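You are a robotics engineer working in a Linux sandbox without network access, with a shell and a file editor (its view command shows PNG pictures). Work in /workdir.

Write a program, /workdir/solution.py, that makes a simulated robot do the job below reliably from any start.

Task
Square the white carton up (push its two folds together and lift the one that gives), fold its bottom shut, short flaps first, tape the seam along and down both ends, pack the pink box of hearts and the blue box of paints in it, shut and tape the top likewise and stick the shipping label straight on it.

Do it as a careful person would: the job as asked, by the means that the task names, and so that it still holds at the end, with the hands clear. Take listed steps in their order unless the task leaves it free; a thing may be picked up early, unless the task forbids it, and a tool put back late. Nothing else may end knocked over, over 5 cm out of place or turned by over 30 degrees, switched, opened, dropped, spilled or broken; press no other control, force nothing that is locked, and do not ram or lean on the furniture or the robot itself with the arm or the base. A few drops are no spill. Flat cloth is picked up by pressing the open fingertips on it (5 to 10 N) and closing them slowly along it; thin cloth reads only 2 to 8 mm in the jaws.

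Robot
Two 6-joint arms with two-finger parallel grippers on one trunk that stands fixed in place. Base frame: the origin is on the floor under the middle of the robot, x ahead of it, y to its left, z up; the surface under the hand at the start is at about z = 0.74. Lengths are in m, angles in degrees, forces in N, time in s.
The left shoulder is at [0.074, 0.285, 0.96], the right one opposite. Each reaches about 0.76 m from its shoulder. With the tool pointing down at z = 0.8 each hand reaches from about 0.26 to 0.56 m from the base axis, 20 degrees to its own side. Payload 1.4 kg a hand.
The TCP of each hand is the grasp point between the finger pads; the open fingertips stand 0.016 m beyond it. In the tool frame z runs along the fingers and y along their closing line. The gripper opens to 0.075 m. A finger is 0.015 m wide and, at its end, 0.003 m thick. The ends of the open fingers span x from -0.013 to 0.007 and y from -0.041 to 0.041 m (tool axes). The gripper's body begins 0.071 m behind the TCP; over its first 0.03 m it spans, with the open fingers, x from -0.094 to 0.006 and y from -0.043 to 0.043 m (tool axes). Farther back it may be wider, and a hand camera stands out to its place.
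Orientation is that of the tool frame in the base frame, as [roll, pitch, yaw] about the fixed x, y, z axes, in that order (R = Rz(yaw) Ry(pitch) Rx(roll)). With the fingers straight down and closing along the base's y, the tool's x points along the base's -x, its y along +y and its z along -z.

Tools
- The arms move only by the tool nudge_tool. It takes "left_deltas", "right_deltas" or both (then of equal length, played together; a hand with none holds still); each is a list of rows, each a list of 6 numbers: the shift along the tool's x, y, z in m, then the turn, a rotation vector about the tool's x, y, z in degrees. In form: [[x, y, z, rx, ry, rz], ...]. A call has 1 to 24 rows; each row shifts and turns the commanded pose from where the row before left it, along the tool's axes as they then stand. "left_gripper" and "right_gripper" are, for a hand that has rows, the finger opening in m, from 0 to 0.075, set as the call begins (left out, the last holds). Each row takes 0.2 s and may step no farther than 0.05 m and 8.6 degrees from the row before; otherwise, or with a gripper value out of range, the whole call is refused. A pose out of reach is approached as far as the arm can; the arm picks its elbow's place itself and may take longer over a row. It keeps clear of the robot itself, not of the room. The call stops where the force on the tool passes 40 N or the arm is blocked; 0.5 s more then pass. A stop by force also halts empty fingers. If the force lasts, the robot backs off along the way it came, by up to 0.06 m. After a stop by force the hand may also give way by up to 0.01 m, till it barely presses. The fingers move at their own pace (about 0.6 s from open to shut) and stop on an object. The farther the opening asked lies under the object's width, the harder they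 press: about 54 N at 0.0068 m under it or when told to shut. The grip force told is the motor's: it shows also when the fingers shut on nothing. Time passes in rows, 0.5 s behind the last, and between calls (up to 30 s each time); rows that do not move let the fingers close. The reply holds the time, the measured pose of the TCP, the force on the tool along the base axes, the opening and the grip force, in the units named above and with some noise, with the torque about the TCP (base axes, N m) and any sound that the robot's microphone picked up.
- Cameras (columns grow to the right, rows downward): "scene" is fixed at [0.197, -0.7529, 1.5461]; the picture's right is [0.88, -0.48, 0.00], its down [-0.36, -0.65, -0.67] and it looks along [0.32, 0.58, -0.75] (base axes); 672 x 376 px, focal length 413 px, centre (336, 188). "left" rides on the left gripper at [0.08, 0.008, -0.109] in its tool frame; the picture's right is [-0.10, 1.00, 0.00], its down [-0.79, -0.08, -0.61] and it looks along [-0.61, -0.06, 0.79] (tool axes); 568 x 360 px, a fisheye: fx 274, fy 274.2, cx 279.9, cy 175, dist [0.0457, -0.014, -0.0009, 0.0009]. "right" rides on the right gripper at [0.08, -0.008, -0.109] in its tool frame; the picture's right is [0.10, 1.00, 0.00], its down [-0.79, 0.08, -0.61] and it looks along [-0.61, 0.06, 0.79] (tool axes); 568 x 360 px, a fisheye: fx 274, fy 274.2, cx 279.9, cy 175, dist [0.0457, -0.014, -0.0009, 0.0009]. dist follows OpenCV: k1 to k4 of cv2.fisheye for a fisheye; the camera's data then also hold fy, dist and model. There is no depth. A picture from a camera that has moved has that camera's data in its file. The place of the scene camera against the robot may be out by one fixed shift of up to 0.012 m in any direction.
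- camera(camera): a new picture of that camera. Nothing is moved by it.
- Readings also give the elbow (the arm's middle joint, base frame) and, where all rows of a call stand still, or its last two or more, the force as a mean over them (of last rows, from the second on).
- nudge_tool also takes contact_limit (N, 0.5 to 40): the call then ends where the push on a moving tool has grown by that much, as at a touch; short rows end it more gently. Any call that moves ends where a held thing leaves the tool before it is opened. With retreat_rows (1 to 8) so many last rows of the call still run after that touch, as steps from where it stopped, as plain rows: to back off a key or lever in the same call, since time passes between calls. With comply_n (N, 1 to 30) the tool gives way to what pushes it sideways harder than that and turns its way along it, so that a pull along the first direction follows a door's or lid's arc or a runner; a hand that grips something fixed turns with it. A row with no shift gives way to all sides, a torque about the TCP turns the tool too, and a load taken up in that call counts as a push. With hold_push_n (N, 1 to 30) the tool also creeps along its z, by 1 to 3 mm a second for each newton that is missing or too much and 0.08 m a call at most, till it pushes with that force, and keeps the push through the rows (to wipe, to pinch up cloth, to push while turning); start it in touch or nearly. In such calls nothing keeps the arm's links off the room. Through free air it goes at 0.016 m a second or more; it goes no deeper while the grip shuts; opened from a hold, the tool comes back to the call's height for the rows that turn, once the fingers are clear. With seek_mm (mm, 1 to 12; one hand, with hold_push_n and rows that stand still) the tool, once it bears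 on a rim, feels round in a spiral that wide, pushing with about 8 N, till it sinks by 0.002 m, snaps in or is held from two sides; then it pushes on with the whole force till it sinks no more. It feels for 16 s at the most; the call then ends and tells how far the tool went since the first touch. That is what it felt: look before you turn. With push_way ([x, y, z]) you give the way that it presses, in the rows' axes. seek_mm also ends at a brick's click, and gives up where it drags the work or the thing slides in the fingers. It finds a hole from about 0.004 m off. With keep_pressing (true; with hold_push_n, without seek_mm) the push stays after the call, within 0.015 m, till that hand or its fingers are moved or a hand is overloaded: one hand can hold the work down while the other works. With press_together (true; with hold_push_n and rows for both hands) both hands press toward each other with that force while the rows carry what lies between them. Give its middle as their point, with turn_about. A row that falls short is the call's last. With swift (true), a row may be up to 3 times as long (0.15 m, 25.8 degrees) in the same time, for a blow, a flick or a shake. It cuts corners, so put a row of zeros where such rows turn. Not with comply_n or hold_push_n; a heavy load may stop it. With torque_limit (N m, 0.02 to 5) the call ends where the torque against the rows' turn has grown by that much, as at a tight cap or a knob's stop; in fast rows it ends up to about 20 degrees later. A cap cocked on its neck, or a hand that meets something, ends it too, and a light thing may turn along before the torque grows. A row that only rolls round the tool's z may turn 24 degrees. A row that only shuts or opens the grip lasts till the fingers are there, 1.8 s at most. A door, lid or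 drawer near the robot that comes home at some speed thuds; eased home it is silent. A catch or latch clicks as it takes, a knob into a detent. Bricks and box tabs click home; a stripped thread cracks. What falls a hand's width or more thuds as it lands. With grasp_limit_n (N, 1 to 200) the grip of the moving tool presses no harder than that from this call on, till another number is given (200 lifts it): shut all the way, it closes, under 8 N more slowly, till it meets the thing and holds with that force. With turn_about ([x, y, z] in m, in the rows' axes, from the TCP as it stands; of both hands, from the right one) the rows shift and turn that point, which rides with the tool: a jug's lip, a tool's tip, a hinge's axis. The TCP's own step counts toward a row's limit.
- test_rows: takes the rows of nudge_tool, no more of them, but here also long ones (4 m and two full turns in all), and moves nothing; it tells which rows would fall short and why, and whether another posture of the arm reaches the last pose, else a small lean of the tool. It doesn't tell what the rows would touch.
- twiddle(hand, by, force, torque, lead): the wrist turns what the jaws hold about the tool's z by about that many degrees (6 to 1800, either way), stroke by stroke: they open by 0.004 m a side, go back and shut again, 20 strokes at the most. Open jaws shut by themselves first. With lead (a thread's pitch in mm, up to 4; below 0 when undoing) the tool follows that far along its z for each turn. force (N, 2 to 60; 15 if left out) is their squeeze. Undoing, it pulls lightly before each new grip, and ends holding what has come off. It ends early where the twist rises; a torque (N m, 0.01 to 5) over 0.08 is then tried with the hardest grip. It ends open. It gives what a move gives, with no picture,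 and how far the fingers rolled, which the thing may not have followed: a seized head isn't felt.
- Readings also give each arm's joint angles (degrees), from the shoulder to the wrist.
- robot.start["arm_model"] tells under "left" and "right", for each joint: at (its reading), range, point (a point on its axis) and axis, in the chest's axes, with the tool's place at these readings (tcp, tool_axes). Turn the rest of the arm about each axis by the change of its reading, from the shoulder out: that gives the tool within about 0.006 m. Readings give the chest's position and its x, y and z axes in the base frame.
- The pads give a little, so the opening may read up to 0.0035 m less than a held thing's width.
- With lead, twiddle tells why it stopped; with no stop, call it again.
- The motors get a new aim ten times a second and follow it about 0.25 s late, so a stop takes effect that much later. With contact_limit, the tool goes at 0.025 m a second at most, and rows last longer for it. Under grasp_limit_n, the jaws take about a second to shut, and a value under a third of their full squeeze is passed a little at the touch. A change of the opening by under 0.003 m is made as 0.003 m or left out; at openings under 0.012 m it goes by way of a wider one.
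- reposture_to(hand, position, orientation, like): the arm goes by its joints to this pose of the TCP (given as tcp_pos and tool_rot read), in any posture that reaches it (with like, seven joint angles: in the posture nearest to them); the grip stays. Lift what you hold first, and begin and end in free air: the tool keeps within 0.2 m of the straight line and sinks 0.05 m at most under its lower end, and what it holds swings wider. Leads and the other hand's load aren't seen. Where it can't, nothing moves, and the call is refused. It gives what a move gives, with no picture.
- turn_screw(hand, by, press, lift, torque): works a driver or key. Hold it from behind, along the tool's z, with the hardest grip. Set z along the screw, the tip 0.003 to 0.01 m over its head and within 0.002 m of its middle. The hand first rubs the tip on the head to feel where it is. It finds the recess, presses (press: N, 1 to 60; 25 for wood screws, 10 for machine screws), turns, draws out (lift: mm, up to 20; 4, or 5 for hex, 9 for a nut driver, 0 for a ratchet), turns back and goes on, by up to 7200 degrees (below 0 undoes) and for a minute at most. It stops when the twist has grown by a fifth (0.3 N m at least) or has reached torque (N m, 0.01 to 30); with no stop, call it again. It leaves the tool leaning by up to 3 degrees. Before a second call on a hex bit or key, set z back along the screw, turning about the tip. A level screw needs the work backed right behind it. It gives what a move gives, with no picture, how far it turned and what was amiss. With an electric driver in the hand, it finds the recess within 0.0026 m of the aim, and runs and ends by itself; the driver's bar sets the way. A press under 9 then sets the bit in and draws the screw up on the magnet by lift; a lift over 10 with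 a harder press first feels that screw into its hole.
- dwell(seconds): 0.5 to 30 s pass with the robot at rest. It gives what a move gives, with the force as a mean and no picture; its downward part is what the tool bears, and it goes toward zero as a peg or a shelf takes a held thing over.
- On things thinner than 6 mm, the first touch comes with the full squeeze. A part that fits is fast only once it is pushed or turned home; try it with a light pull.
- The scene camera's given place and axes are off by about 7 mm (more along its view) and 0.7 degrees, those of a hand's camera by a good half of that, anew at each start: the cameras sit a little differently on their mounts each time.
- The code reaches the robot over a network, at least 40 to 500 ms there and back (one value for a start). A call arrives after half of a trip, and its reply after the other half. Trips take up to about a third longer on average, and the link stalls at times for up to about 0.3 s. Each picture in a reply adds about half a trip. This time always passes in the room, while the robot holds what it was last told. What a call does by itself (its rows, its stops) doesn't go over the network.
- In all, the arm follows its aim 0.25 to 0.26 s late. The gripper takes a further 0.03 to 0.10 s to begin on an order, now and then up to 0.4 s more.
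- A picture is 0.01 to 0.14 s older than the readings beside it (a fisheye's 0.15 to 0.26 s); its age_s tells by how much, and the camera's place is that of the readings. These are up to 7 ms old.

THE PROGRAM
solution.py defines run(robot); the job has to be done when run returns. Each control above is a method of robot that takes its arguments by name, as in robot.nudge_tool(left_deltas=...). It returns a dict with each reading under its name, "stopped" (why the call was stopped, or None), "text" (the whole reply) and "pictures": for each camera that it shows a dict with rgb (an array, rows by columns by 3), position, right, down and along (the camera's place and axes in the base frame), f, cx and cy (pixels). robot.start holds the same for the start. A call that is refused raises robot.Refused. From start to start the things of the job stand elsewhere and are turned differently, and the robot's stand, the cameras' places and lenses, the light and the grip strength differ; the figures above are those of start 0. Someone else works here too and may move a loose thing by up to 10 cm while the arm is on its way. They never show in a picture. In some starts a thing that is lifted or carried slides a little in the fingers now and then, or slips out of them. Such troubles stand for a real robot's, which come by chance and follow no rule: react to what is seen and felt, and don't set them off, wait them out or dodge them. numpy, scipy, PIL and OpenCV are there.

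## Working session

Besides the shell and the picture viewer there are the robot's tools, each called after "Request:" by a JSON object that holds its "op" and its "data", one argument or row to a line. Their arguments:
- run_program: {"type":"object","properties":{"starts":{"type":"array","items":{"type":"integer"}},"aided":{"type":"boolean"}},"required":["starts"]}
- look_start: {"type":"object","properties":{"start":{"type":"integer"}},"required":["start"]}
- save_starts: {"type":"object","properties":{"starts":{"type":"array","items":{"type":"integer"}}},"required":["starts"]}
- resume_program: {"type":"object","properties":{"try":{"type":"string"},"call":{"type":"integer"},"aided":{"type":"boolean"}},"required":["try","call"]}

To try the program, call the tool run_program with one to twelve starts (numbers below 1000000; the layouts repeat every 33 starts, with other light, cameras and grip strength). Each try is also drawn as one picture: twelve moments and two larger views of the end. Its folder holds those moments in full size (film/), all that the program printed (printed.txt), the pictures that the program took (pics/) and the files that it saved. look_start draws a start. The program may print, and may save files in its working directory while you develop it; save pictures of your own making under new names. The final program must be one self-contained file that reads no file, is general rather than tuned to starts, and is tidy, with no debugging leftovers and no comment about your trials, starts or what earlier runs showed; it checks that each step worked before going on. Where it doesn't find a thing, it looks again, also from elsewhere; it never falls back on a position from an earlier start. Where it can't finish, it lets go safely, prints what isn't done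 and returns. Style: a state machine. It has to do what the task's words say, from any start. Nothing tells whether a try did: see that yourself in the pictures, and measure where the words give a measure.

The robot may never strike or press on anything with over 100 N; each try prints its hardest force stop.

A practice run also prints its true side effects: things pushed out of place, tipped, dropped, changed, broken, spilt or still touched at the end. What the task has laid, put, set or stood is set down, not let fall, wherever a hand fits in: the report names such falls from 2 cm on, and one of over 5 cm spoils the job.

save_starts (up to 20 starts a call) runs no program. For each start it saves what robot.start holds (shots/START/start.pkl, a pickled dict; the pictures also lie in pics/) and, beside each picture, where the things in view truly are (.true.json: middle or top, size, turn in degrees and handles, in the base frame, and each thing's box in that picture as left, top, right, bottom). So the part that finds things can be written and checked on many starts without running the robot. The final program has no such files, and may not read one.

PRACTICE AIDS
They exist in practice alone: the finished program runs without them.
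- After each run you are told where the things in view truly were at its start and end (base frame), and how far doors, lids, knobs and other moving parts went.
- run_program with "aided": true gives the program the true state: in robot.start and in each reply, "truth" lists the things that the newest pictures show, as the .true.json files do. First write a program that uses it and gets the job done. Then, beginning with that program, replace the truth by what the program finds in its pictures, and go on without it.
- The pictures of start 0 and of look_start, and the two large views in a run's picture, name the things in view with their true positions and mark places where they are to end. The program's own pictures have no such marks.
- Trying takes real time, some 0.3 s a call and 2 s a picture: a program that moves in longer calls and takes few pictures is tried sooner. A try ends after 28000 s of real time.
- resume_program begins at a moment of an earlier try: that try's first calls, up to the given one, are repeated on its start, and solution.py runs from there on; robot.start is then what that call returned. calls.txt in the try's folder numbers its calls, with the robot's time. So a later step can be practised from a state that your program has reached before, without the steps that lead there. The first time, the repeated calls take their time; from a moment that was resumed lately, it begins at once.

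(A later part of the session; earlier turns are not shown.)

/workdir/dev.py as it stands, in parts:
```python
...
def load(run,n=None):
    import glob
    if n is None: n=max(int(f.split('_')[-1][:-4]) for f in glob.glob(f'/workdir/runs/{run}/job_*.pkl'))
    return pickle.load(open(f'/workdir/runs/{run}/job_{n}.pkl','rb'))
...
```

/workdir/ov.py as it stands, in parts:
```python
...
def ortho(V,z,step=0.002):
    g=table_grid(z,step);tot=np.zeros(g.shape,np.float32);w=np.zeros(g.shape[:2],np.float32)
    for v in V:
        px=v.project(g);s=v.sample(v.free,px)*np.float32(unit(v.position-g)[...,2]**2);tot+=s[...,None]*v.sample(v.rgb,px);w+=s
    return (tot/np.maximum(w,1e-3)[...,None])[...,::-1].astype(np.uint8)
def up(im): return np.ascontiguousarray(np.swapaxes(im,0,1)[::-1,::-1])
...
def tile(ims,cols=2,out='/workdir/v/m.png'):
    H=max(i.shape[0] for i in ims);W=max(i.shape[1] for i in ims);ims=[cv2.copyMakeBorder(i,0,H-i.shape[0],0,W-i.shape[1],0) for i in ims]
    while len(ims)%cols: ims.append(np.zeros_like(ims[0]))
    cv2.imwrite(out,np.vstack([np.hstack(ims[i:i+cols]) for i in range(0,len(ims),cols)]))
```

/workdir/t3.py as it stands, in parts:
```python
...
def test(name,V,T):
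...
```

Request:
{"op": "run_program", "data": {
  "starts": [0,1,9,10,11,15,17,23,26,27],
  "aided": true
}}

```text
start 0: the program ran to its end; ended at 53 s after 35 calls; force stops 0; side effects: none; picture: runs/059_start0/film.png
truly, at the start (base frame, m): white carton middle [0.342, -0.257, 0.742], turned -59.0 degrees; pink box of hearts middle [0.338, 0.001, 0.76], turned -50.0 degrees; white carton inside top [0.303, -0.28, 0.813], turned -59.0 degrees; blue box of paints middle [0.336, 0.182, 0.757], turned -81.0 degrees; shipping label middle [0.553, 0.025, 0.815], turned -111.0 degrees; white carton front bottom flap middle [0.268, -0.302, 0.742], turned to 0.0 degrees (shut 90.0, open 0.0); white carton left bottom flap middle [0.255, -0.274, 0.748], turned to 0.0 degrees (shut 90.0, open 0.0); white carton left wall middle [0.326, -0.231, 0.748], turned to 2.0 degrees (shut 90.0, open 0.0); white carton back bottom flap middle [0.34, -0.421, 0.751], turned to 0.0 degrees (shut 90.0, open 0.0); white carton back wall middle [0.414, -0.377, 0.751], turned to 178.0 degrees (shut 90.0, open 0.0); white carton left top flap middle [0.397, -0.189, 0.748], turned to 0.0 degrees (shut 90.0, open 0.0); white carton front top flap middle [0.416, -0.213, 0.742], turned to 0.0 degrees (shut 90.0, open 0.0); white carton back top flap middle [0.488, -0.332, 0.751], turned to 0.0 degrees (shut 90.0, open 0.0); red tape gun middle [0.397, -0.605, 0.769], turned 9.0 degrees; label feeder middle [0.583, 0.013, 0.777], turned -111.0 degrees; carton leaflet middle [0.742, -0.31, 0.873], turned -87.0 degrees
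truly, at the end (base frame, m): white carton middle [0.342, -0.257, 0.742], turned -59.0 degrees; pink box of hearts middle [0.338, 0.001, 0.76], turned -50.0 degrees; white carton inside top [0.304, -0.28, 0.813], turned -59.0 degrees; blue box of paints middle [0.336, 0.182, 0.757], turned -81.0 degrees; shipping label middle [0.553, 0.025, 0.815], turned -111.0 degrees; white carton back wall middle [0.414, -0.377, 0.751], turned to 178.0 degrees (shut 90.0, open 0.0); white carton left wall middle [0.326, -0.231, 0.748], turned to 2.0 degrees (shut 90.0, open 0.0); white carton back top flap middle [0.488, -0.333, 0.751], turned to 0.0 degrees (shut 90.0, open 0.0); white carton back bottom flap middle [0.34, -0.421, 0.751], turned to 0.0 degrees (shut 90.0, open 0.0); white carton front top flap middle [0.416, -0.213, 0.742], turned to 0.1 degrees (shut 90.0, open 0.0); white carton front bottom flap middle [0.268, -0.301, 0.742], turned to 0.0 degrees (shut 90.0, open 0.0); white carton left top flap middle [0.397, -0.189, 0.748], turned to 0.0 degrees (shut 90.0, open 0.0); white carton left bottom flap middle [0.256, -0.274, 0.748], turned to 0.0 degrees (shut 90.0, open 0.0); red tape gun middle [0.397, -0.605, 0.769], turned 9.0 degrees; carton leaflet middle [0.742, -0.31, 0.873], turned -87.0 degrees; label feeder middle [0.583, 0.013, 0.777], turned -111.0 degrees
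truly, parts that move: white carton front bottom flap turns from 90 (shut) to 0 (open) degrees: 0 at the start, 0 to 0 on the way, 0 at the end; white carton left bottom flap turns from 90 (shut) to 0 (open) degrees: 0 at the start, 0 to 0 on the way, 0 at the end; white carton left wall turns from 90 (shut) to 0 (open) degrees: 2 at the start, 2 to 2 on the way, 2 at the end; white carton back bottom flap turns from 90 (shut) to 0 (open) degrees: 0 at the start, 0 to 0 on the way, 0 at the end; white carton back wall turns from 90 (shut) to 0 (open) degrees: 178 at the start, 178 to 178 on the way, 178 at the end; white carton left top flap turns from 90 (shut) to 0 (open) degrees: 0 at the start, 0 to 0 on the way, 0 at the end; white carton front top flap turns from 90 (shut) to 0 (open) degrees: 0 at the start, 0 to 0.1 on the way, 0.1 at the end; white carton back top flap turns from 90 (shut) to 0 (open) degrees: 0 at the start, 0 to 0 on the way, 0 at the end

start 1: the program ran to its end; ended at 59 s after 35 calls; force stops 0; side effects: none; picture: runs/059_start1/film.png
truly, at the start (base frame, m): pink box of hearts middle [0.292, 0.052, 0.76], turned -13.0 degrees; white carton inside top [0.448, -0.078, 0.813], turned -121.0 degrees; blue box of paints middle [0.457, 0.101, 0.757], turned 120.0 degrees; shipping label middle [0.62, 0.117, 0.815], turned -95.0 degrees; white carton back bottom flap middle [0.34, -0.177, 0.751], turned to 0.0 degrees (shut 90.0, open 0.0); white carton right bottom flap middle [0.328, -0.205, 0.744], turned to -0.0 degrees (shut 90.0, open 0.0); white carton back wall middle [0.414, -0.221, 0.751], turned to 178.0 degrees (shut 90.0, open 0.0); white carton right wall middle [0.399, -0.247, 0.744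], turned to 2.0 degrees (shut 90.0, open 0.0); white carton front bottom flap middle [0.412, -0.057, 0.742], turned to 0.0 degrees (shut 90.0, open 0.0); white carton back top flap middle [0.488, -0.265, 0.751], turned to 0.0 degrees (shut 90.0, open 0.0); white carton left bottom flap middle [0.431, -0.033, 0.748], turned to 0.0 degrees (shut 90.0, open 0.0); white carton left wall middle [0.501, -0.075, 0.748], turned to 2.0 degrees (shut 90.0, open 0.0); white carton front top flap middle [0.56, -0.145, 0.742], turned to 0.0 degrees (shut 90.0, open 0.0); white carton left top flap middle [0.572, -0.117, 0.748], turned to 0.0 degrees (shut 90.0, open 0.0); red tape gun middle [0.396, -0.439, 0.769], turned 9.0 degrees; label feeder middle [0.653, 0.114, 0.777], turned -95.0 degrees
truly, at the end (base frame, m): white carton middle [0.485, -0.101, 0.742], turned -120.0 degrees; pink box of hearts middle [0.292, 0.052, 0.76], turned -13.0 degrees; blue box of paints middle [0.457, 0.101, 0.757], turned 120.0 degrees; shipping label middle [0.62, 0.117, 0.815], turned -95.0 degrees; white carton back wall middle [0.415, -0.221, 0.751], turned to 178.0 degrees (shut 90.0, open 0.0); white carton left wall middle [0.501, -0.075, 0.748], turned to 2.0 degrees (shut 90.0, open 0.0); white carton right wall middle [0.399, -0.248, 0.744], turned to 2.0 degrees (shut 90.0, open 0.0); white carton back top flap middle [0.489, -0.265, 0.751], turned to 0.0 degrees (shut 90.0, open 0.0); white carton back bottom flap middle [0.34, -0.178, 0.751], turned to 0.0 degrees (shut 90.0, open 0.0); white carton front top flap middle [0.56, -0.144, 0.742], turned to 0.1 degrees (shut 90.0, open 0.0); white carton front bottom flap middle [0.411, -0.057, 0.742], turned to 0.1 degrees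 (shut 90.0, open 0.0); white carton left top flap middle [0.572, -0.116, 0.748], turned to 0.0 degrees (shut 90.0, open 0.0); white carton left bottom flap middle [0.43, -0.033, 0.748], turned to 0.0 degrees (shut 90.0, open 0.0); white carton right bottom flap middle [0.328, -0.206, 0.744], turned to 0.0 degrees (shut 90.0, open 0.0); red tape gun middle [0.396, -0.439, 0.769], turned 9.0 degrees; carton leaflet middle [0.763, -0.215, 0.873], turned -88.0 degrees
truly, parts that move: white carton back bottom flap turns from 90 (shut) to 0 (open) degrees: 0 at the start, 0 to 0 on the way, 0 at the end; white carton right bottom flap turns from 90 (shut) to 0 (open) degrees: -0 at the start, -0 to -0 on the way, 0 at the end; white carton back wall turns from 90 (shut) to 0 (open) degrees: 178 at the start, 178 to 178 on the way, 178 at the end; white carton right wall turns from 90 (shut) to 0 (open) degrees: 2 at the start, 2 to 2 on the way, 2 at the end; white carton front bottom flap turns from 90 (shut) to 0 (open) degrees: 0 at the start, 0 to 0.1 on the way, 0.1 at the end; white carton back top flap turns from 90 (shut) to 0 (open) degrees: 0 at the start, 0 to 0 on the way, 0 at the end; white carton left bottom flap turns from 90 (shut) to 0 (open) degrees: 0 at the start, 0 to 0 on the way, 0 at the end; white carton left wall turns from 90 (shut) to 0 (open) degrees: 2 at the start, 2 to 2 on the way, 2 at the end

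start 9: the program ran to its end; ended at 58 s after 36 calls; force stops 0; side effects: none; picture: runs/059_start9/film.png
truly, at the start (base frame, m): pink box of hearts middle [0.503, 0.27, 0.76], turned 41.0 degrees; white carton inside top [0.473, -0.012, 0.813], turned -112.0 degrees; blue box of paints middle [0.37, 0.251, 0.757], turned -12.0 degrees; shipping label middle [0.655, 0.244, 0.815], turned -65.0 degrees; white carton back bottom flap middle [0.381, -0.126, 0.751], turned to 0.0 degrees (shut 90.0, open 0.0); white carton right bottom flap middle [0.374, -0.155, 0.744], turned to -0.0 degrees (shut 90.0, open 0.0); white carton front bottom flap middle [0.434, 0.004, 0.742], turned to 0.0 degrees (shut 90.0, open 0.0); white carton left bottom flap middle [0.449, 0.03, 0.748], turned to 0.0 degrees (shut 90.0, open 0.0); white carton back wall middle [0.461, -0.158, 0.751], turned to 178.0 degrees (shut 90.0, open 0.0); white carton right wall middle [0.45, -0.187, 0.744], turned to 2.0 degrees (shut 90.0, open 0.0); white carton left wall middle [0.526, -0.001, 0.748], turned to 2.0 degrees (shut 90.0, open 0.0); white carton back top flap middle [0.541, -0.191, 0.751], turned to 0.0 degrees (shut 90.0, open 0.0); white carton right top flap middle [0.526, -0.217, 0.744], turned to -0.0 degrees (shut 90.0, open 0.0); white carton front top flap middle [0.594, -0.061, 0.742], turned to 0.0 degrees (shut 90.0, open 0.0); white carton left top flap middle [0.602, -0.032, 0.748], turned to 0.0 degrees (shut 90.0, open 0.0); label feeder middle [0.685, 0.258, 0.777], turned -65.0 degrees
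truly, at the end (base frame, m): white carton middle [0.514, -0.029, 0.742], turned -112.0 degrees; pink box of hearts middle [0.503, 0.27, 0.76], turned 41.0 degrees; blue box of paints middle [0.37, 0.251, 0.757], turned -12.0 degrees; shipping label middle [0.655, 0.244, 0.815], turned -65.0 degrees; white carton back wall middle [0.462, -0.159, 0.751], turned to 178.0 degrees (shut 90.0, open 0.0); white carton right wall middle [0.451, -0.187, 0.744], turned to 2.0 degrees (shut 90.0, open 0.0); white carton left wall middle [0.525, -0.001, 0.748], turned to 2.0 degrees (shut 90.0, open 0.0); white carton back top flap middle [0.543, -0.191, 0.751], turned to 0.0 degrees (shut 90.0, open 0.0); white carton back bottom flap middle [0.382, -0.127, 0.751], turned to 0.0 degrees (shut 90.0, open 0.0); white carton front top flap middle [0.594, -0.061, 0.742], turned to 0.1 degrees (shut 90.0, open 0.0); white carton front bottom flap middle [0.434, 0.003, 0.742], turned to 0.1 degrees (shut 90.0, open 0.0); white carton right top flap middle [0.528, -0.217, 0.744], turned to -0.0 degrees (shut 90.0, open 0.0); white carton right bottom flap middle [0.375, -0.156, 0.744], turned to -0.0 degrees (shut 90.0, open 0.0); white carton left top flap middle [0.602, -0.031, 0.748], turned to 0.0 degrees (shut 90.0, open 0.0); white carton left bottom flap middle [0.449, 0.03, 0.748], turned to 0.0 degrees (shut 90.0, open 0.0); red tape gun middle [0.516, -0.443, 0.769], turned 7.0 degrees
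truly, parts that move: white carton back bottom flap turns from 90 (shut) to 0 (open) degrees: 0 at the start, 0 to 0 on the way, 0 at the end; white carton right bottom flap turns from 90 (shut) to 0 (open) degrees: -0 at the start, -0 to -0 on the way, -0 at the end; white carton front bottom flap turns from 90 (shut) to 0 (open) degrees: 0 at the start, 0 to 0.1 on the way, 0.1 at the end; white carton left bottom flap turns from 90 (shut) to 0 (open) degrees: 0 at the start, 0 to 0 on the way, 0 at the end; white carton back wall turns from 90 (shut) to 0 (open) degrees: 178 at the start, 178 to 178 on the way, 178 at the end; white carton right wall turns from 90 (shut) to 0 (open) degrees: 2 at the start, 2 to 2 on the way, 2 at the end; white carton left wall turns from 90 (shut) to 0 (open) degrees: 2 at the start, 2 to 2 on the way, 2 at the end; white carton back top flap turns from 90 (shut) to 0 (open) degrees: 0 at the start, 0 to 0 on the way, 0 at the end

start 10: the program ran to its end; ended at 56 s after 35 calls; force stops 0; side effects: none; picture: runs/059_start10/film.png
truly, at the start (base frame, m): pink box of hearts middle [0.481, 0.165, 0.76], turned 110.0 degrees; white carton inside top [0.44, -0.052, 0.813], turned -108.0 degrees; blue box of paints middle [0.437, 0.323, 0.757], turned -134.0 degrees; shipping label middle [0.705, 0.195, 0.815], turned -57.0 degrees; white carton back bottom flap middle [0.358, -0.173, 0.751], turned to 0.0 degrees (shut 90.0, open 0.0); white carton front bottom flap middle [0.401, -0.039, 0.742], turned to 0.0 degrees (shut 90.0, open 0.0); white carton left bottom flap middle [0.413, -0.012, 0.748], turned to 0.0 degrees (shut 90.0, open 0.0); white carton back wall middle [0.44, -0.199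, 0.751], turned to 178.0 degrees (shut 90.0, open 0.0); white carton left wall middle [0.492, -0.037, 0.748], turned to 2.0 degrees (shut 90.0, open 0.0); white carton back top flap middle [0.523, -0.225, 0.751], turned to 0.0 degrees (shut 90.0, open 0.0); white carton front top flap middle [0.565, -0.092, 0.742], turned to 0.0 degrees (shut 90.0, open 0.0); white carton left top flap middle [0.571, -0.062, 0.748], turned to 0.0 degrees (shut 90.0, open 0.0); red tape gun middle [0.56, -0.421, 0.769], turned -3.0 degrees
truly, at the end (base frame, m): white carton middle [0.482, -0.065, 0.742], turned -107.0 degrees; pink box of hearts middle [0.481, 0.165, 0.76], turned 110.0 degrees; white carton inside top [0.439, -0.052, 0.813], turned -107.0 degrees; blue box of paints middle [0.437, 0.323, 0.757], turned -134.0 degrees; shipping label middle [0.705, 0.195, 0.815], turned -57.0 degrees; white carton back wall middle [0.441, -0.199, 0.751], turned to 178.0 degrees (shut 90.0, open 0.0); white carton left wall middle [0.491, -0.036, 0.748], turned to 2.0 degrees (shut 90.0, open 0.0); white carton back bottom flap middle [0.359, -0.174, 0.751], turned to 0.0 degrees (shut 90.0, open 0.0); white carton back top flap middle [0.524, -0.224, 0.751], turned to 0.0 degrees (shut 90.0, open 0.0); white carton front bottom flap middle [0.399, -0.04, 0.742], turned to 0.1 degrees (shut 90.0, open 0.0); white carton front top flap middle [0.565, -0.09, 0.742], turned to 0.1 degrees (shut 90.0, open 0.0); white carton left bottom flap middle [0.412, -0.012, 0.748], turned to 0.0 degrees (shut 90.0, open 0.0); white carton left top flap middle [0.57, -0.06, 0.748], turned to 0.0 degrees (shut 90.0, open 0.0); red tape gun middle [0.56, -0.421, 0.769], turned -3.0 degrees; carton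 leaflet middle [0.815, -0.12, 0.873], turned -94.0 degrees; label feeder middle [0.733, 0.213, 0.777], turned -57.0 degrees
truly, parts that move: white carton back bottom flap turns from 90 (shut) to 0 (open) degrees: 0 at the start, 0 to 0 on the way, 0 at the end; white carton front bottom flap turns from 90 (shut) to 0 (open) degrees: 0 at the start, 0 to 0.1 on the way, 0.1 at the end; white carton left bottom flap turns from 90 (shut) to 0 (open) degrees: 0 at the start, 0 to 0 on the way, 0 at the end; white carton back wall turns from 90 (shut) to 0 (open) degrees: 178 at the start, 178 to 178 on the way, 178 at the end; white carton left wall turns from 90 (shut) to 0 (open) degrees: 2 at the start, 2 to 2 on the way, 2 at the end; white carton back top flap turns from 90 (shut) to 0 (open) degrees: 0 at the start, 0 to 0 on the way, 0 at the end; white carton front top flap turns from 90 (shut) to 0 (open) degrees: 0 at the start, 0 to 0.1 on the way, 0.1 at the end; white carton left top flap turns from 90 (shut) to 0 (open) degrees: 0 at the start, 0 to 0 on the way, 0 at the end

start 11: the program ran to its end; ended at 62 s after 36 calls; force stops 0; side effects: none; picture: runs/059_start11/film.png
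truly, at the start (base frame, m): white carton middle [0.353, -0.032, 0.742], turned -75.0 degrees; pink box of hearts middle [0.33, 0.167, 0.76], turned 158.0 degrees; white carton inside top [0.31, -0.044, 0.813], turned -75.0 degrees; blue box of paints middle [0.413, 0.393, 0.757], turned 32.0 degrees; shipping label middle [0.542, 0.226, 0.815], turned -62.0 degrees; white carton left bottom flap middle [0.266, -0.024, 0.748], turned to 0.0 degrees (shut 90.0, open 0.0); white carton front bottom flap middle [0.269, -0.054, 0.742], turned to 0.0 degrees (shut 90.0, open 0.0); white carton left wall middle [0.345, -0.003, 0.748], turned to 2.0 degrees (shut 90.0, open 0.0); white carton back bottom flap middle [0.305, -0.19, 0.751], turned to 0.0 degrees (shut 90.0, open 0.0); white carton left top flap middle [0.425, 0.018, 0.748], turned to 0.0 degrees (shut 90.0, open 0.0); white carton back wall middle [0.389, -0.168, 0.751], turned to 178.0 degrees (shut 90.0, open 0.0); white carton front top flap middle [0.436, -0.01, 0.742], turned to 0.0 degrees (shut 90.0, open 0.0); white carton right bottom flap middle [0.317, -0.218, 0.744], turned to -0.0 degrees (shut 90.0, open 0.0); white carton right wall middle [0.396, -0.197, 0.744], turned to 2.0 degrees (shut 90.0, open 0.0); label feeder middle [0.571, 0.241, 0.777], turned -62.0 degrees; white carton back top flap middle [0.472, -0.146, 0.751], turned to 0.0 degrees (shut 90.0, open 0.0)
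truly, at the end (base frame, m): white carton middle [0.353, -0.032, 0.742], turned -75.0 degrees; pink box of hearts middle [0.33, 0.167, 0.76], turned 158.0 degrees; white carton inside top [0.31, -0.044, 0.813], turned -75.0 degrees; blue box of paints middle [0.413, 0.393, 0.757], turned 32.0 degrees; shipping label middle [0.542, 0.226, 0.815], turned -62.0 degrees; white carton back wall middle [0.388, -0.168, 0.751], turned to 178.0 degrees (shut 90.0, open 0.0); white carton left wall middle [0.346, -0.003, 0.748], turned to 2.0 degrees (shut 90.0, open 0.0); white carton right wall middle [0.396, -0.197, 0.744], turned to 2.0 degrees (shut 90.0, open 0.0); white carton back bottom flap middle [0.305, -0.19, 0.751], turned to 0.0 degrees (shut 90.0, open 0.0); white carton back top flap middle [0.472, -0.146, 0.751], turned to 0.0 degrees (shut 90.0, open 0.0); white carton front bottom flap middle [0.27, -0.054, 0.742], turned to 0.1 degrees (shut 90.0, open 0.0); white carton front top flap middle [0.437, -0.011, 0.742], turned to 0.0 degrees (shut 90.0, open 0.0); white carton left bottom flap middle [0.266, -0.024, 0.748], turned to 0.0 degrees (shut 90.0, open 0.0); white carton right bottom flap middle [0.316, -0.218, 0.744], turned to -0.0 degrees (shut 90.0, open 0.0); white carton left top flap middle [0.425, 0.018, 0.748], turned to 0.0 degrees (shut 90.0, open 0.0); red tape gun middle [0.515, -0.354, 0.769], turned 21.0 degrees
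truly, parts that move: white carton left bottom flap turns from 90 (shut) to 0 (open) degrees: 0 at the start, 0 to 0 on the way, 0 at the end; white carton front bottom flap turns from 90 (shut) to 0 (open) degrees: 0 at the start, 0 to 0.1 on the way, 0.1 at the end; white carton left wall turns from 90 (shut) to 0 (open) degrees: 2 at the start, 2 to 2 on the way, 2 at the end; white carton back bottom flap turns from 90 (shut) to 0 (open) degrees: 0 at the start, 0 to 0 on the way, 0 at the end; white carton left top flap turns from 90 (shut) to 0 (open) degrees: 0 at the start, 0 to 0 on the way, 0 at the end; white carton back wall turns from 90 (shut) to 0 (open) degrees: 178 at the start, 178 to 178 on the way, 178 at the end; white carton front top flap turns from 90 (shut) to 0 (open) degrees: 0 at the start, 0 to 0 on the way, 0 at the end; white carton right bottom flap turns from 90 (shut) to 0 (open) degrees: -0 at the start, -0 to -0 on the way, -0 at the end

start 15: the program ran to its end; ended at 71 s after 35 calls; force stops 0; side effects: none; picture: runs/059_start15/film.png
truly, at the start (base frame, m): pink box of hearts middle [0.51, 0.025, 0.76], turned -106.0 degrees; white carton inside top [0.489, -0.156, 0.813], turned -100.0 degrees; blue box of paints middle [0.448, 0.193, 0.757], turned -60.0 degrees; shipping label middle [0.702, 0.046, 0.815], turned -66.0 degrees; white carton front bottom flap middle [0.448, -0.149, 0.742], turned to 0.0 degrees (shut 90.0, open 0.0); white carton left bottom flap middle [0.457, -0.12, 0.748], turned to 0.0 degrees (shut 90.0, open 0.0); white carton back bottom flap middle [0.424, -0.287, 0.751], turned to 0.0 degrees (shut 90.0, open 0.0); white carton right bottom flap middle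 [0.423, -0.317, 0.744], turned to -0.0 degrees (shut 90.0, open 0.0); white carton left wall middle [0.538, -0.134, 0.748], turned to 2.0 degrees (shut 90.0, open 0.0); white carton back wall middle [0.509, -0.301, 0.751], turned to 178.0 degrees (shut 90.0, open 0.0); white carton right wall middle [0.504, -0.331, 0.744], turned to 2.0 degrees (shut 90.0, open 0.0); white carton left top flap middle [0.619, -0.148, 0.748], turned to 0.0 degrees (shut 90.0, open 0.0); white carton front top flap middle [0.618, -0.178, 0.742], turned to 0.0 degrees (shut 90.0, open 0.0); white carton back top flap middle [0.594, -0.316, 0.751], turned to 0.0 degrees (shut 90.0, open 0.0)
truly, at the end (base frame, m): white carton middle [0.531, -0.164, 0.742], turned -99.0 degrees; pink box of hearts middle [0.51, 0.025, 0.76], turned -106.0 degrees; white carton inside top [0.487, -0.157, 0.813], turned -99.0 degrees; blue box of paints middle [0.448, 0.193, 0.757], turned -60.0 degrees; shipping label middle [0.702, 0.046, 0.815], turned -66.0 degrees; white carton back wall middle [0.51, -0.302, 0.751], turned to 178.0 degrees (shut 90.0, open 0.0); white carton right wall middle [0.506, -0.332, 0.744], turned to 2.0 degrees (shut 90.0, open 0.0); white carton left wall middle [0.536, -0.134, 0.748], turned to 2.0 degrees (shut 90.0, open 0.0); white carton back bottom flap middle [0.425, -0.289, 0.751], turned to 0.0 degrees (shut 90.0, open 0.0); white carton back top flap middle [0.596, -0.315, 0.751], turned to 0.0 degrees (shut 90.0, open 0.0); white carton front bottom flap middle [0.446, -0.151, 0.742], turned to 0.1 degrees (shut 90.0, open 0.0); white carton front top flap middle [0.617, -0.177, 0.742], turned to 0.1 degrees (shut 90.0, open 0.0); white carton left bottom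 flap middle [0.454, -0.122, 0.748], turned to 0.0 degrees (shut 90.0, open 0.0); white carton left top flap middle [0.617, -0.146, 0.748], turned to 0.0 degrees (shut 90.0, open 0.0); red tape gun middle [0.59, -0.58, 0.769], turned -7.0 degrees; label feeder middle [0.732, 0.059, 0.777], turned -66.0 degrees
truly, parts that move: white carton front bottom flap turns from 90 (shut) to 0 (open) degrees: 0 at the start, 0 to 0.1 on the way, 0.1 at the end; white carton left bottom flap turns from 90 (shut) to 0 (open) degrees: 0 at the start, 0 to 0 on the way, 0 at the end; white carton back bottom flap turns from 90 (shut) to 0 (open) degrees: 0 at the start, 0 to 0 on the way, 0 at the end; white carton right bottom flap turns from 90 (shut) to 0 (open) degrees: -0 at the start, -0 to -0 on the way, -0 at the end; white carton left wall turns from 90 (shut) to 0 (open) degrees: 2 at the start, 2 to 2 on the way, 2 at the end; white carton back wall turns from 90 (shut) to 0 (open) degrees: 178 at the start, 178 to 178 on the way, 178 at the end; white carton right wall turns from 90 (shut) to 0 (open) degrees: 2 at the start, 2 to 2 on the way, 2 at the end; white carton left top flap turns from 90 (shut) to 0 (open) degrees: 0 at the start, 0 to 0 on the way, 0 at the end

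start 17: the program ran to its end; ended at 57 s after 36 calls; force stops 0; side effects: none; picture: runs/059_start17/film.png
truly, at the start (base frame, m): pink box of hearts middle [0.485, 0.168, 0.76], turned -114.0 degrees; white carton inside top [0.444, -0.031, 0.813], turned -102.0 degrees; blue box of paints middle [0.717, 0.008, 0.757], turned -170.0 degrees; shipping label middle [0.645, 0.21, 0.815], turned -67.0 degrees; white carton back bottom flap middle [0.375, -0.159, 0.751], turned to 0.0 degrees (shut 90.0, open 0.0); white carton right bottom flap middle [0.372, -0.189, 0.744], turned to -0.0 degrees (shut 90.0, open 0.0); white carton front bottom flap middle [0.403, -0.022, 0.742], turned to 0.0 degrees (shut 90.0, open 0.0); white carton back wall middle [0.459, -0.177, 0.751], turned to 178.0 degrees (shut 90.0, open 0.0); white carton left bottom flap middle [0.413, 0.006, 0.748], turned to 0.0 degrees (shut 90.0, open 0.0); white carton right wall middle [0.453, -0.207, 0.744], turned to 2.0 degrees (shut 90.0, open 0.0); white carton left wall middle [0.494, -0.01, 0.748], turned to 2.0 degrees (shut 90.0, open 0.0); white carton back top flap middle [0.544, -0.194, 0.751], turned to 0.0 degrees (shut 90.0, open 0.0); white carton front top flap middle [0.572, -0.058, 0.742], turned to 0.0 degrees (shut 90.0, open 0.0); white carton left top flap middle [0.575, -0.027, 0.748], turned to 0.0 degrees (shut 90.0, open 0.0); label feeder middle [0.675, 0.223, 0.777], turned -67.0 degrees
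truly, at the end (base frame, m): white carton middle [0.485, -0.039, 0.742], turned -100.0 degrees; pink box of hearts middle [0.485, 0.168, 0.76], turned -114.0 degrees; white carton inside top [0.441, -0.032, 0.813], turned -100.0 degrees; blue box of paints middle [0.717, 0.008, 0.757], turned -170.0 degrees; shipping label middle [0.645, 0.21, 0.815], turned -67.0 degrees; white carton back wall middle [0.462, -0.177, 0.751], turned to 178.0 degrees (shut 90.0, open 0.0); white carton right wall middle [0.457, -0.207, 0.744], turned to 2.0 degrees (shut 90.0, open 0.0); white carton left wall middle [0.49, -0.01, 0.748], turned to 2.0 degrees (shut 90.0, open 0.0); white carton back bottom flap middle [0.376, -0.163, 0.751], turned to 0.0 degrees (shut 90.0, open 0.0); white carton back top flap middle [0.547, -0.192, 0.751], turned to 0.0 degrees (shut 90.0, open 0.0); white carton front bottom flap middle [0.4, -0.025, 0.742], turned to 0.1 degrees (shut 90.0, open 0.0); white carton front top flap middle [0.57, -0.054, 0.742], turned to 0.1 degrees (shut 90.0, open 0.0); white carton right bottom flap middle [0.375, -0.193, 0.744], turned to -0.0 degrees (shut 90.0, open 0.0); white carton right top flap middle [0.538, -0.221, 0.744], turned to -0.0 degrees (shut 90.0, open 0.0); white carton left bottom flap middle [0.409, 0.004, 0.748], turned to 0.0 degrees (shut 90.0, open 0.0); white carton left top flap middle [0.571, -0.024, 0.748], turned to 0.0 degrees (shut 90.0, open 0.0)
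truly, parts that move: white carton back bottom flap turns from 90 (shut) to 0 (open) degrees: 0 at the start, 0 to 0 on the way, 0 at the end; white carton right bottom flap turns from 90 (shut) to 0 (open) degrees: -0 at the start, -0 to -0 on the way, -0 at the end; white carton front bottom flap turns from 90 (shut) to 0 (open) degrees: 0 at the start, 0 to 0.1 on the way, 0.1 at the end; white carton back wall turns from 90 (shut) to 0 (open) degrees: 178 at the start, 178 to 178 on the way, 178 at the end; white carton left bottom flap turns from 90 (shut) to 0 (open) degrees: 0 at the start, 0 to 0 on the way, 0 at the end; white carton right wall turns from 90 (shut) to 0 (open) degrees: 2 at the start, 2 to 2 on the way, 2 at the end; white carton left wall turns from 90 (shut) to 0 (open) degrees: 2 at the start, 2 to 2 on the way, 2 at the end; white carton back top flap turns from 90 (shut) to 0 (open) degrees: 0 at the start, 0 to 0 on the way, 0 at the end

start 23: the program ran to its end; ended at 54 s after 35 calls; force stops 0; side effects: none; picture: runs/059_start23/film.png
truly, at the start (base frame, m): white carton middle [0.438, -0.3, 0.742], turned -63.0 degrees; pink box of hearts middle [0.38, -0.03, 0.76], turned 106.0 degrees; white carton inside top [0.399, -0.321, 0.813], turned -63.0 degrees; blue box of paints middle [0.452, 0.182, 0.757], turned -158.0 degrees; shipping label middle [0.68, -0.022, 0.815], turned -62.0 degrees; white carton left bottom flap middle [0.351, -0.312, 0.748], turned to 0.0 degrees (shut 90.0, open 0.0); white carton left wall middle [0.424, -0.274, 0.748], turned to 2.0 degrees (shut 90.0, open 0.0); white carton front bottom flap middle [0.362, -0.34, 0.742], turned to 0.0 degrees (shut 90.0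, open 0.0); white carton left top flap middle [0.498, -0.236, 0.748], turned to 0.0 degrees (shut 90.0, open 0.0); white carton front top flap middle [0.515, -0.261, 0.742], turned to 0.0 degrees (shut 90.0, open 0.0); white carton back bottom flap middle [0.426, -0.464, 0.751], turned to 0.0 degrees (shut 90.0, open 0.0); white carton back wall middle [0.503, -0.425, 0.751], turned to 178.0 degrees (shut 90.0, open 0.0); white carton back top flap middle [0.579, -0.385, 0.751], turned to 0.0 degrees (shut 90.0, open 0.0)
truly, at the end (base frame, m): white carton middle [0.439, -0.3, 0.742], turned -63.0 degrees; pink box of hearts middle [0.38, -0.03, 0.76], turned 106.0 degrees; white carton inside top [0.399, -0.32, 0.813], turned -63.0 degrees; blue box of paints middle [0.452, 0.182, 0.757], turned -158.0 degrees; shipping label middle [0.68, -0.022, 0.815], turned -62.0 degrees; white carton back wall middle [0.502, -0.425, 0.751], turned to 178.0 degrees (shut 90.0, open 0.0); white carton left wall middle [0.426, -0.273, 0.748], turned to 2.0 degrees (shut 90.0, open 0.0); white carton back top flap middle [0.579, -0.386, 0.751], turned to 0.0 degrees (shut 90.0, open 0.0); white carton back bottom flap middle [0.425, -0.464, 0.751], turned to 0.0 degrees (shut 90.0, open 0.0); white carton front top flap middle [0.516, -0.261, 0.742], turned to 0.1 degrees (shut 90.0, open 0.0); white carton front bottom flap middle [0.362, -0.339, 0.742], turned to 0.1 degrees (shut 90.0, open 0.0); white carton left top flap middle [0.499, -0.236, 0.748], turned to 0.0 degrees (shut 90.0, open 0.0); white carton left bottom flap middle [0.352, -0.31, 0.748], turned to 0.0 degrees (shut 90.0, open 0.0); red tape gun middle [0.521, -0.654, 0.769], turned 14.0 degrees; carton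 leaflet middle [0.859, -0.337, 0.873], turned -95.0 degrees; label feeder middle [0.709, -0.006, 0.777], turned -62.0 degrees
truly, parts that move: white carton left bottom flap turns from 90 (shut) to 0 (open) degrees: 0 at the start, 0 to 0 on the way, 0 at the end; white carton left wall turns from 90 (shut) to 0 (open) degrees: 2 at the start, 2 to 2 on the way, 2 at the end; white carton front bottom flap turns from 90 (shut) to 0 (open) degrees: 0 at the start, 0 to 0.1 on the way, 0.1 at the end; white carton left top flap turns from 90 (shut) to 0 (open) degrees: 0 at the start, 0 to 0 on the way, 0 at the end; white carton front top flap turns from 90 (shut) to 0 (open) degrees: 0 at the start, 0 to 0.1 on the way, 0.1 at the end; white carton back bottom flap turns from 90 (shut) to 0 (open) degrees: 0 at the start, 0 to 0 on the way, 0 at the end; white carton back wall turns from 90 (shut) to 0 (open) degrees: 178 at the start, 178 to 178 on the way, 178 at the end; white carton back top flap turns from 90 (shut) to 0 (open) degrees: 0 at the start, 0 to 0 on the way, 0 at the end

start 26: the program ran to its end; ended at 67 s after 35 calls; force stops 0; side effects: none; picture: runs/059_start26/film.png
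truly, at the start (base frame, m): pink box of hearts middle [0.408, 0.064, 0.76], turned 106.0 degrees; white carton inside top [0.494, -0.108, 0.813], turned -116.0 degrees; blue box of paints middle [0.413, 0.247, 0.757], turned -79.0 degrees; shipping label middle [0.559, 0.266, 0.815], turned -117.0 degrees; white carton left bottom flap middle [0.473, -0.064, 0.748], turned to 0.0 degrees (shut 90.0, open 0.0); white carton back bottom flap middle [0.394, -0.215, 0.751], turned to 0.0 degrees (shut 90.0, open 0.0); white carton front bottom flap middle [0.456, -0.089, 0.742], turned to 0.0 degrees (shut 90.0, open 0.0); white carton right bottom flap middle [0.384, -0.243, 0.744], turned to -0.0 degrees (shut 90.0, open 0.0); label feeder middle [0.589, 0.251, 0.777], turned -117.0 degrees; white carton left wall middle [0.547, -0.1, 0.748], turned to 2.0 degrees (shut 90.0, open 0.0); white carton back wall middle [0.472, -0.253, 0.751], turned to 178.0 degrees (shut 90.0, open 0.0); white carton back top flap middle [0.549, -0.291, 0.751], turned to 0.0 degrees (shut 90.0, open 0.0); white carton left top flap middle [0.621, -0.137, 0.748], turned to 0.0 degrees (shut 90.0, open 0.0)
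truly, at the end (base frame, m): white carton middle [0.531, -0.125, 0.742], turned -114.0 degrees; pink box of hearts middle [0.408, 0.064, 0.76], turned 106.0 degrees; white carton inside top [0.491, -0.107, 0.813], turned -114.0 degrees; blue box of paints middle [0.413, 0.247, 0.757], turned -79.0 degrees; shipping label middle [0.559, 0.266, 0.815], turned -117.0 degrees; white carton back wall middle [0.473, -0.253, 0.751], turned to 178.0 degrees (shut 90.0, open 0.0); white carton right wall middle [0.461, -0.28, 0.744], turned to 2.0 degrees (shut 90.0, open 0.0); white carton back bottom flap middle [0.395, -0.217, 0.751], turned to 0.0 degrees (shut 90.0, open 0.0); white carton back top flap middle [0.552, -0.288, 0.751], turned to 0.0 degrees (shut 90.0, open 0.0); white carton left wall middle [0.544, -0.098, 0.748], turned to 2.0 degrees (shut 90.0, open 0.0); white carton front bottom flap middle [0.453, -0.089, 0.742], turned to 0.1 degrees (shut 90.0, open 0.0); white carton front top flap middle [0.61, -0.161, 0.742], turned to 0.0 degrees (shut 90.0, open 0.0); white carton left bottom flap middle [0.469, -0.064, 0.748], turned to 0.0 degrees (shut 90.0, open 0.0); white carton left top flap middle [0.619, -0.132, 0.748], turned to 0.0 degrees (shut 90.0, open 0.0); red tape gun middle [0.584, -0.481, 0.769], turned -14.0 degrees; carton leaflet middle [0.818, -0.122, 0.873], turned -87.0 degrees
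truly, parts that move: white carton left bottom flap turns from 90 (shut) to 0 (open) degrees: 0 at the start, 0 to 0 on the way, 0 at the end; white carton back bottom flap turns from 90 (shut) to 0 (open) degrees: 0 at the start, 0 to 0 on the way, 0 at the end; white carton front bottom flap turns from 90 (shut) to 0 (open) degrees: 0 at the start, 0 to 0.1 on the way, 0.1 at the end; white carton right bottom flap turns from 90 (shut) to 0 (open) degrees: -0 at the start, -0 to -0 on the way, -0 at the end; white carton left wall turns from 90 (shut) to 0 (open) degrees: 2 at the start, 2 to 2 on the way, 2 at the end; white carton back wall turns from 90 (shut) to 0 (open) degrees: 178 at the start, 178 to 178 on the way, 178 at the end; white carton back top flap turns from 90 (shut) to 0 (open) degrees: 0 at the start, 0 to 0 on the way, 0 at the end; white carton left top flap turns from 90 (shut) to 0 (open) degrees: 0 at the start, 0 to 0 on the way, 0 at the end

start 27: the program ran to its end; ended at 54 s after 35 calls; force stops 0; side effects: none; picture: runs/059_start27/film.png
truly, at the start (base frame, m): white carton middle [0.36, -0.219, 0.742], turned -16.0 degrees; pink box of hearts middle [0.299, 0.035, 0.76], turned 25.0 degrees; white carton inside top [0.348, -0.262, 0.813], turned -16.0 degrees; blue box of paints middle [0.331, 0.193, 0.757], turned 0.0 degrees; shipping label middle [0.583, 0.055, 0.815], turned -103.0 degrees; white carton left wall middle [0.331, -0.211, 0.748], turned to 2.0 degrees (shut 90.0, open 0.0); white carton left bottom flap middle [0.308, -0.29, 0.748], turned to 0.0 degrees (shut 90.0, open 0.0); white carton front bottom flap middle [0.336, -0.302, 0.742], turned to 0.0 degrees (shut 90.0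, open 0.0); white carton left top flap middle [0.354, -0.132, 0.748], turned to 0.0 degrees (shut 90.0, open 0.0); white carton front top flap middle [0.384, -0.136, 0.742], turned to 0.0 degrees (shut 90.0, open 0.0); white carton back wall middle [0.495, -0.258, 0.751], turned to 178.0 degrees (shut 90.0, open 0.0); white carton back bottom flap middle [0.471, -0.341, 0.751], turned to 0.0 degrees (shut 90.0, open 0.0); white carton back top flap middle [0.518, -0.175, 0.751], turned to 0.0 degrees (shut 90.0, open 0.0); red tape gun middle [0.407, -0.492, 0.769], turned -13.0 degrees; label feeder middle [0.615, 0.048, 0.777], turned -103.0 degrees; carton leaflet middle [0.748, -0.257, 0.873], turned -91.0 degrees
truly, at the end (base frame, m): white carton middle [0.36, -0.219, 0.742], turned -16.0 degrees; pink box of hearts middle [0.299, 0.035, 0.76], turned 25.0 degrees; white carton inside top [0.348, -0.262, 0.813], turned -16.0 degrees; blue box of paints middle [0.331, 0.193, 0.757], turned 0.0 degrees; shipping label middle [0.583, 0.055, 0.815], turned -103.0 degrees; white carton back wall middle [0.495, -0.258, 0.751], turned to 178.0 degrees (shut 90.0, open 0.0); white carton left wall middle [0.331, -0.211, 0.748], turned to 2.0 degrees (shut 90.0, open 0.0); white carton back top flap middle [0.518, -0.175, 0.751], turned to 0.0 degrees (shut 90.0, open 0.0); white carton back bottom flap middle [0.471, -0.341, 0.751], turned to 0.0 degrees (shut 90.0, open 0.0); white carton front top flap middle [0.384, -0.136, 0.742], turned to 0.1 degrees (shut 90.0, open 0.0); white carton front bottom flap middle [0.336, -0.302, 0.742], turned to 0.0 degrees (shut 90.0, open 0.0); white carton left top flap middle [0.354, -0.132, 0.748], turned to 0.0 degrees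 (shut 90.0, open 0.0); white carton left bottom flap middle [0.308, -0.29, 0.748], turned to 0.0 degrees (shut 90.0, open 0.0); red tape gun middle [0.407, -0.492, 0.769], turned -13.0 degrees; carton leaflet middle [0.748, -0.257, 0.873], turned -91.0 degrees; label feeder middle [0.615, 0.048, 0.777], turned -103.0 degrees
truly, parts that move: white carton left wall turns from 90 (shut) to 0 (open) degrees: 2 at the start, 2 to 2 on the way, 2 at the end; white carton left bottom flap turns from 90 (shut) to 0 (open) degrees: 0 at the start, 0 to 0 on the way, 0 at the end; white carton front bottom flap turns from 90 (shut) to 0 (open) degrees: 0 at the start, 0 to 0 on the way, 0 at the end; white carton left top flap turns from 90 (shut) to 0 (open) degrees: 0 at the start, 0 to 0 on the way, 0 at the end; white carton front top flap turns from 90 (shut) to 0 (open) degrees: 0 at the start, 0 to 0.1 on the way, 0.1 at the end; white carton back wall turns from 90 (shut) to 0 (open) degrees: 178 at the start, 178 to 178 on the way, 178 at the end; white carton back bottom flap turns from 90 (shut) to 0 (open) degrees: 0 at the start, 0 to 0 on the way, 0 at the end; white carton back top flap turns from 90 (shut) to 0 (open) degrees: 0 at the start, 0 to 0 on the way, 0 at the end
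```

```bash
cd /workdir && for s in 0 11 23 26; do ./lg 30 99 059_start$s | cut -c1-120; done; cat > t9.py <<'E'
from t3 import *
ims=[]
for s in(0,1,9,10,11,15,17,23,26,27):
    job,_,T=load(f'059_start{s}');V=job.views;T={}
    for v in V: T.update(v.truth)
    try: test(s,V,T)
    except KeyError as e: print(s,e)
    im=up(ortho(V,0.745,0.003));cv2.putText(im,str(s),(4,14),0,0.5,(0,255,255),1);ims.append(im)
tile(ims,3)
E
python3 t9.py
```

```text
#30 46s turn_test:9 r e[-5 1 -3] 1d F[0 0 2] g75 BW=178
#31 47s turn_test:10 r e[-2 0 2] 1d F[0 0 -4] g75 BW=178
#32 49s turn_test:10 r e[-3 0 1] 1d F[1 0 -9] g75 BW=178
   tilt 0 turn -8.0
#33 50s turn_test:11 r e[-6 0 1] 3d F[1 0 -10] g75 BW=178
#34 51s turn_test:11 r e[-7 1 1] 2d F[2 0 -10] g75 BW=178
#35 53s turn_test:12 r e[4 0 5] 1d F[0 0 -3] g75 BW=178
#30 53s turn_test:9 l e[0 -2 0] 0d F[0 0 0] g75 r e[-4 -2 -3] 1d F[0 0 1] g75 BW=178 |353 -32 742 y-75 t0
#31 54s turn_test:9 r e[-2 -1 -2] 1d F[0 0 1] g75 BW=178 |353 -32 742 y-75 t0
#32 56s turn_test:10 r e[-2 0 2] 0d F[0 0 -5] g75 BW=178 |353 -32 742 y-75 t0
#33 57s turn_test:10 r e[-2 0 2] 0d F[1 0 -10] g75 BW=178 |353 -32 742 y-75 t0
   tilt 0 turn -8.0
#34 58s turn_test:11 r e[-3 -4 2] 2d F[1 0 -10] g75 BW=178 |353 -32 742 y-75 t0
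#35 60s turn_test:11 r e[-4 -3 2] 1d F[1 1 -10] g75 BW=178 |353 -32 742 y-75 t0
#36 62s turn_test:12 r e[2 2 4] 1d F[0 0 -2] g75 BW=178 |353 -32 742 y-75 t0
#30 47s turn_test:9 r e[-4 2 -5] 1d F[0 0 2] g75 BW=178
#31 48s turn_test:10 r e[0 0 3] 1d F[0 0 -7] g75 BW=178
#32 50s turn_test:10 r e[-1 1 3] 0d F[0 0 -10] g75 BW=178
   tilt 0 turn -8.0
#33 51s turn_test:11 r e[-2 1 3] 3d F[0 0 -10] g75 BW=178
#34 52s turn_test:11 r e[1 1 3] 0d F[0 0 -10] g75 BW=178
#35 54s turn_test:12 r e[4 -1 5] 1d F[0 0 -2] g75 BW=178
#30 58s turn_test:9 r e[-4 -2 -2] 1d F[0 0 0] g75 BW=178 |533 -127 742 y-116 t0
#31 60s turn_test:10 r e[-4 -2 2] 1d F[0 0 -7] g75 BW=178 |534 -127 742 y-116 t0
#32 62s turn_test:10 r e[-4 -2 2] 1d F[1 1 -11] g75 BW=178 |534 -127 742 y-116 t0
   tilt 0 turn 8.0
#33 63s turn_test:11 r e[-2 -1 1] 3d F[1 0 -10] g75 BW=178 |532 -126 742 y-115 t0
#34 65s turn_test:11 r e[0 0 1] 0d F[1 0 -10] g75 BW=178 |531 -125 742 y-114 t0
#35 67s turn_test:12 r e[0 -1 -1] 0d F[0 0 0] g75 BW=178 |531 -125 742 y-114 t0
0 7s edge 0.20 rot -0.0 sc 0.996 | she 1 -0 -0.6 s0.96 | gun 6 -1 -0.2 s0.90 | lab 0 -0 0.1 s0.98 | pin 0 0 -0.2 s0.90 | blu 0 1 -0.4 s0.96
1 7s edge 0.20 rot 0.1 sc 0.993 | she 2 1 0.7 s0.90 | gun 5 -2 -0.2 s0.93 | lab 0 1 -0.4 s1.00 | pin 0 1 0.3 s0.95 | blu -1 -1 0.5 s0.98
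9 9s edge 0.16 rot 0.8 sc 0.990 | she 3 1 0.7 s0.88 | gun 3 -2 -0.5 s0.92 | lab 1 0 -0.3 s0.99 | pin 1 -2 -0.2 s0.94 | blu 1 1 -0.4 s1.00
10 9s edge 0.20 rot -0.5 sc 0.996 | she 2 1 1.0 s0.91 | gun 5 -1 0.3 s0.95 | lab -0 1 -0.3 s0.99 | pin -0 -0 -0.4 s0.93 | blu -0 1 -0.0 s0.98
11 8s edge 0.26 rot -0.1 sc 0.990 | she 3 -1 0.0 s0.93 | gun 3 -3 -0.2 s0.94 | lab 1 -0 -0.7 s0.99 | pin -0 -1 0.2 s0.99 | blu 2 -1 -0.4 s0.98
15 9s edge 0.15 rot -0.7 sc 0.997 | she 2 1 0.6 s0.91 | gun 5 -0 0.3 s0.95 | lab -1 1 -0.4 s1.00 | pin 1 1 -0.5 s0.97 | blu 1 1 0.4 s1.00
17 9s edge 0.34 rot -0.5 sc 0.992 | she 2 -1 0.2 s0.93 | gun 4 0 -0.0 s0.88 | lab 0 1 -0.6 s0.99 | pin -0 1 -0.2 s0.95 | blu 0 1 0.3 s0.98
23 10s edge 0.29 rot -0.5 sc 0.994 | she 3 -1 -0.1 s0.98 | gun 3 -2 -0.2 s0.94 | lab 1 1 0.1 s0.99 | pin 0 -1 0.0 s0.87 | blu -1 1 -0.7 s1.00
26 9s edge 0.29 rot -0.6 sc 0.994 | she 2 1 -0.1 s0.91 | gun 6 -3 -0.1 s0.96 | lab -0 1 0.6 s0.99 | pin -0 -0 0.3 s0.95 | blu -0 1 0.2 s1.00
27 7s edge 0.19 rot 0.3 sc 0.994 | she 1 -2 0.2 s0.94 | gun 5 -4 0.3 s0.96 | lab 0 -0 0.2 s0.99 | pin 1 0 -0.3 s0.87 | blu 2 0 -0.0 s1.00
```

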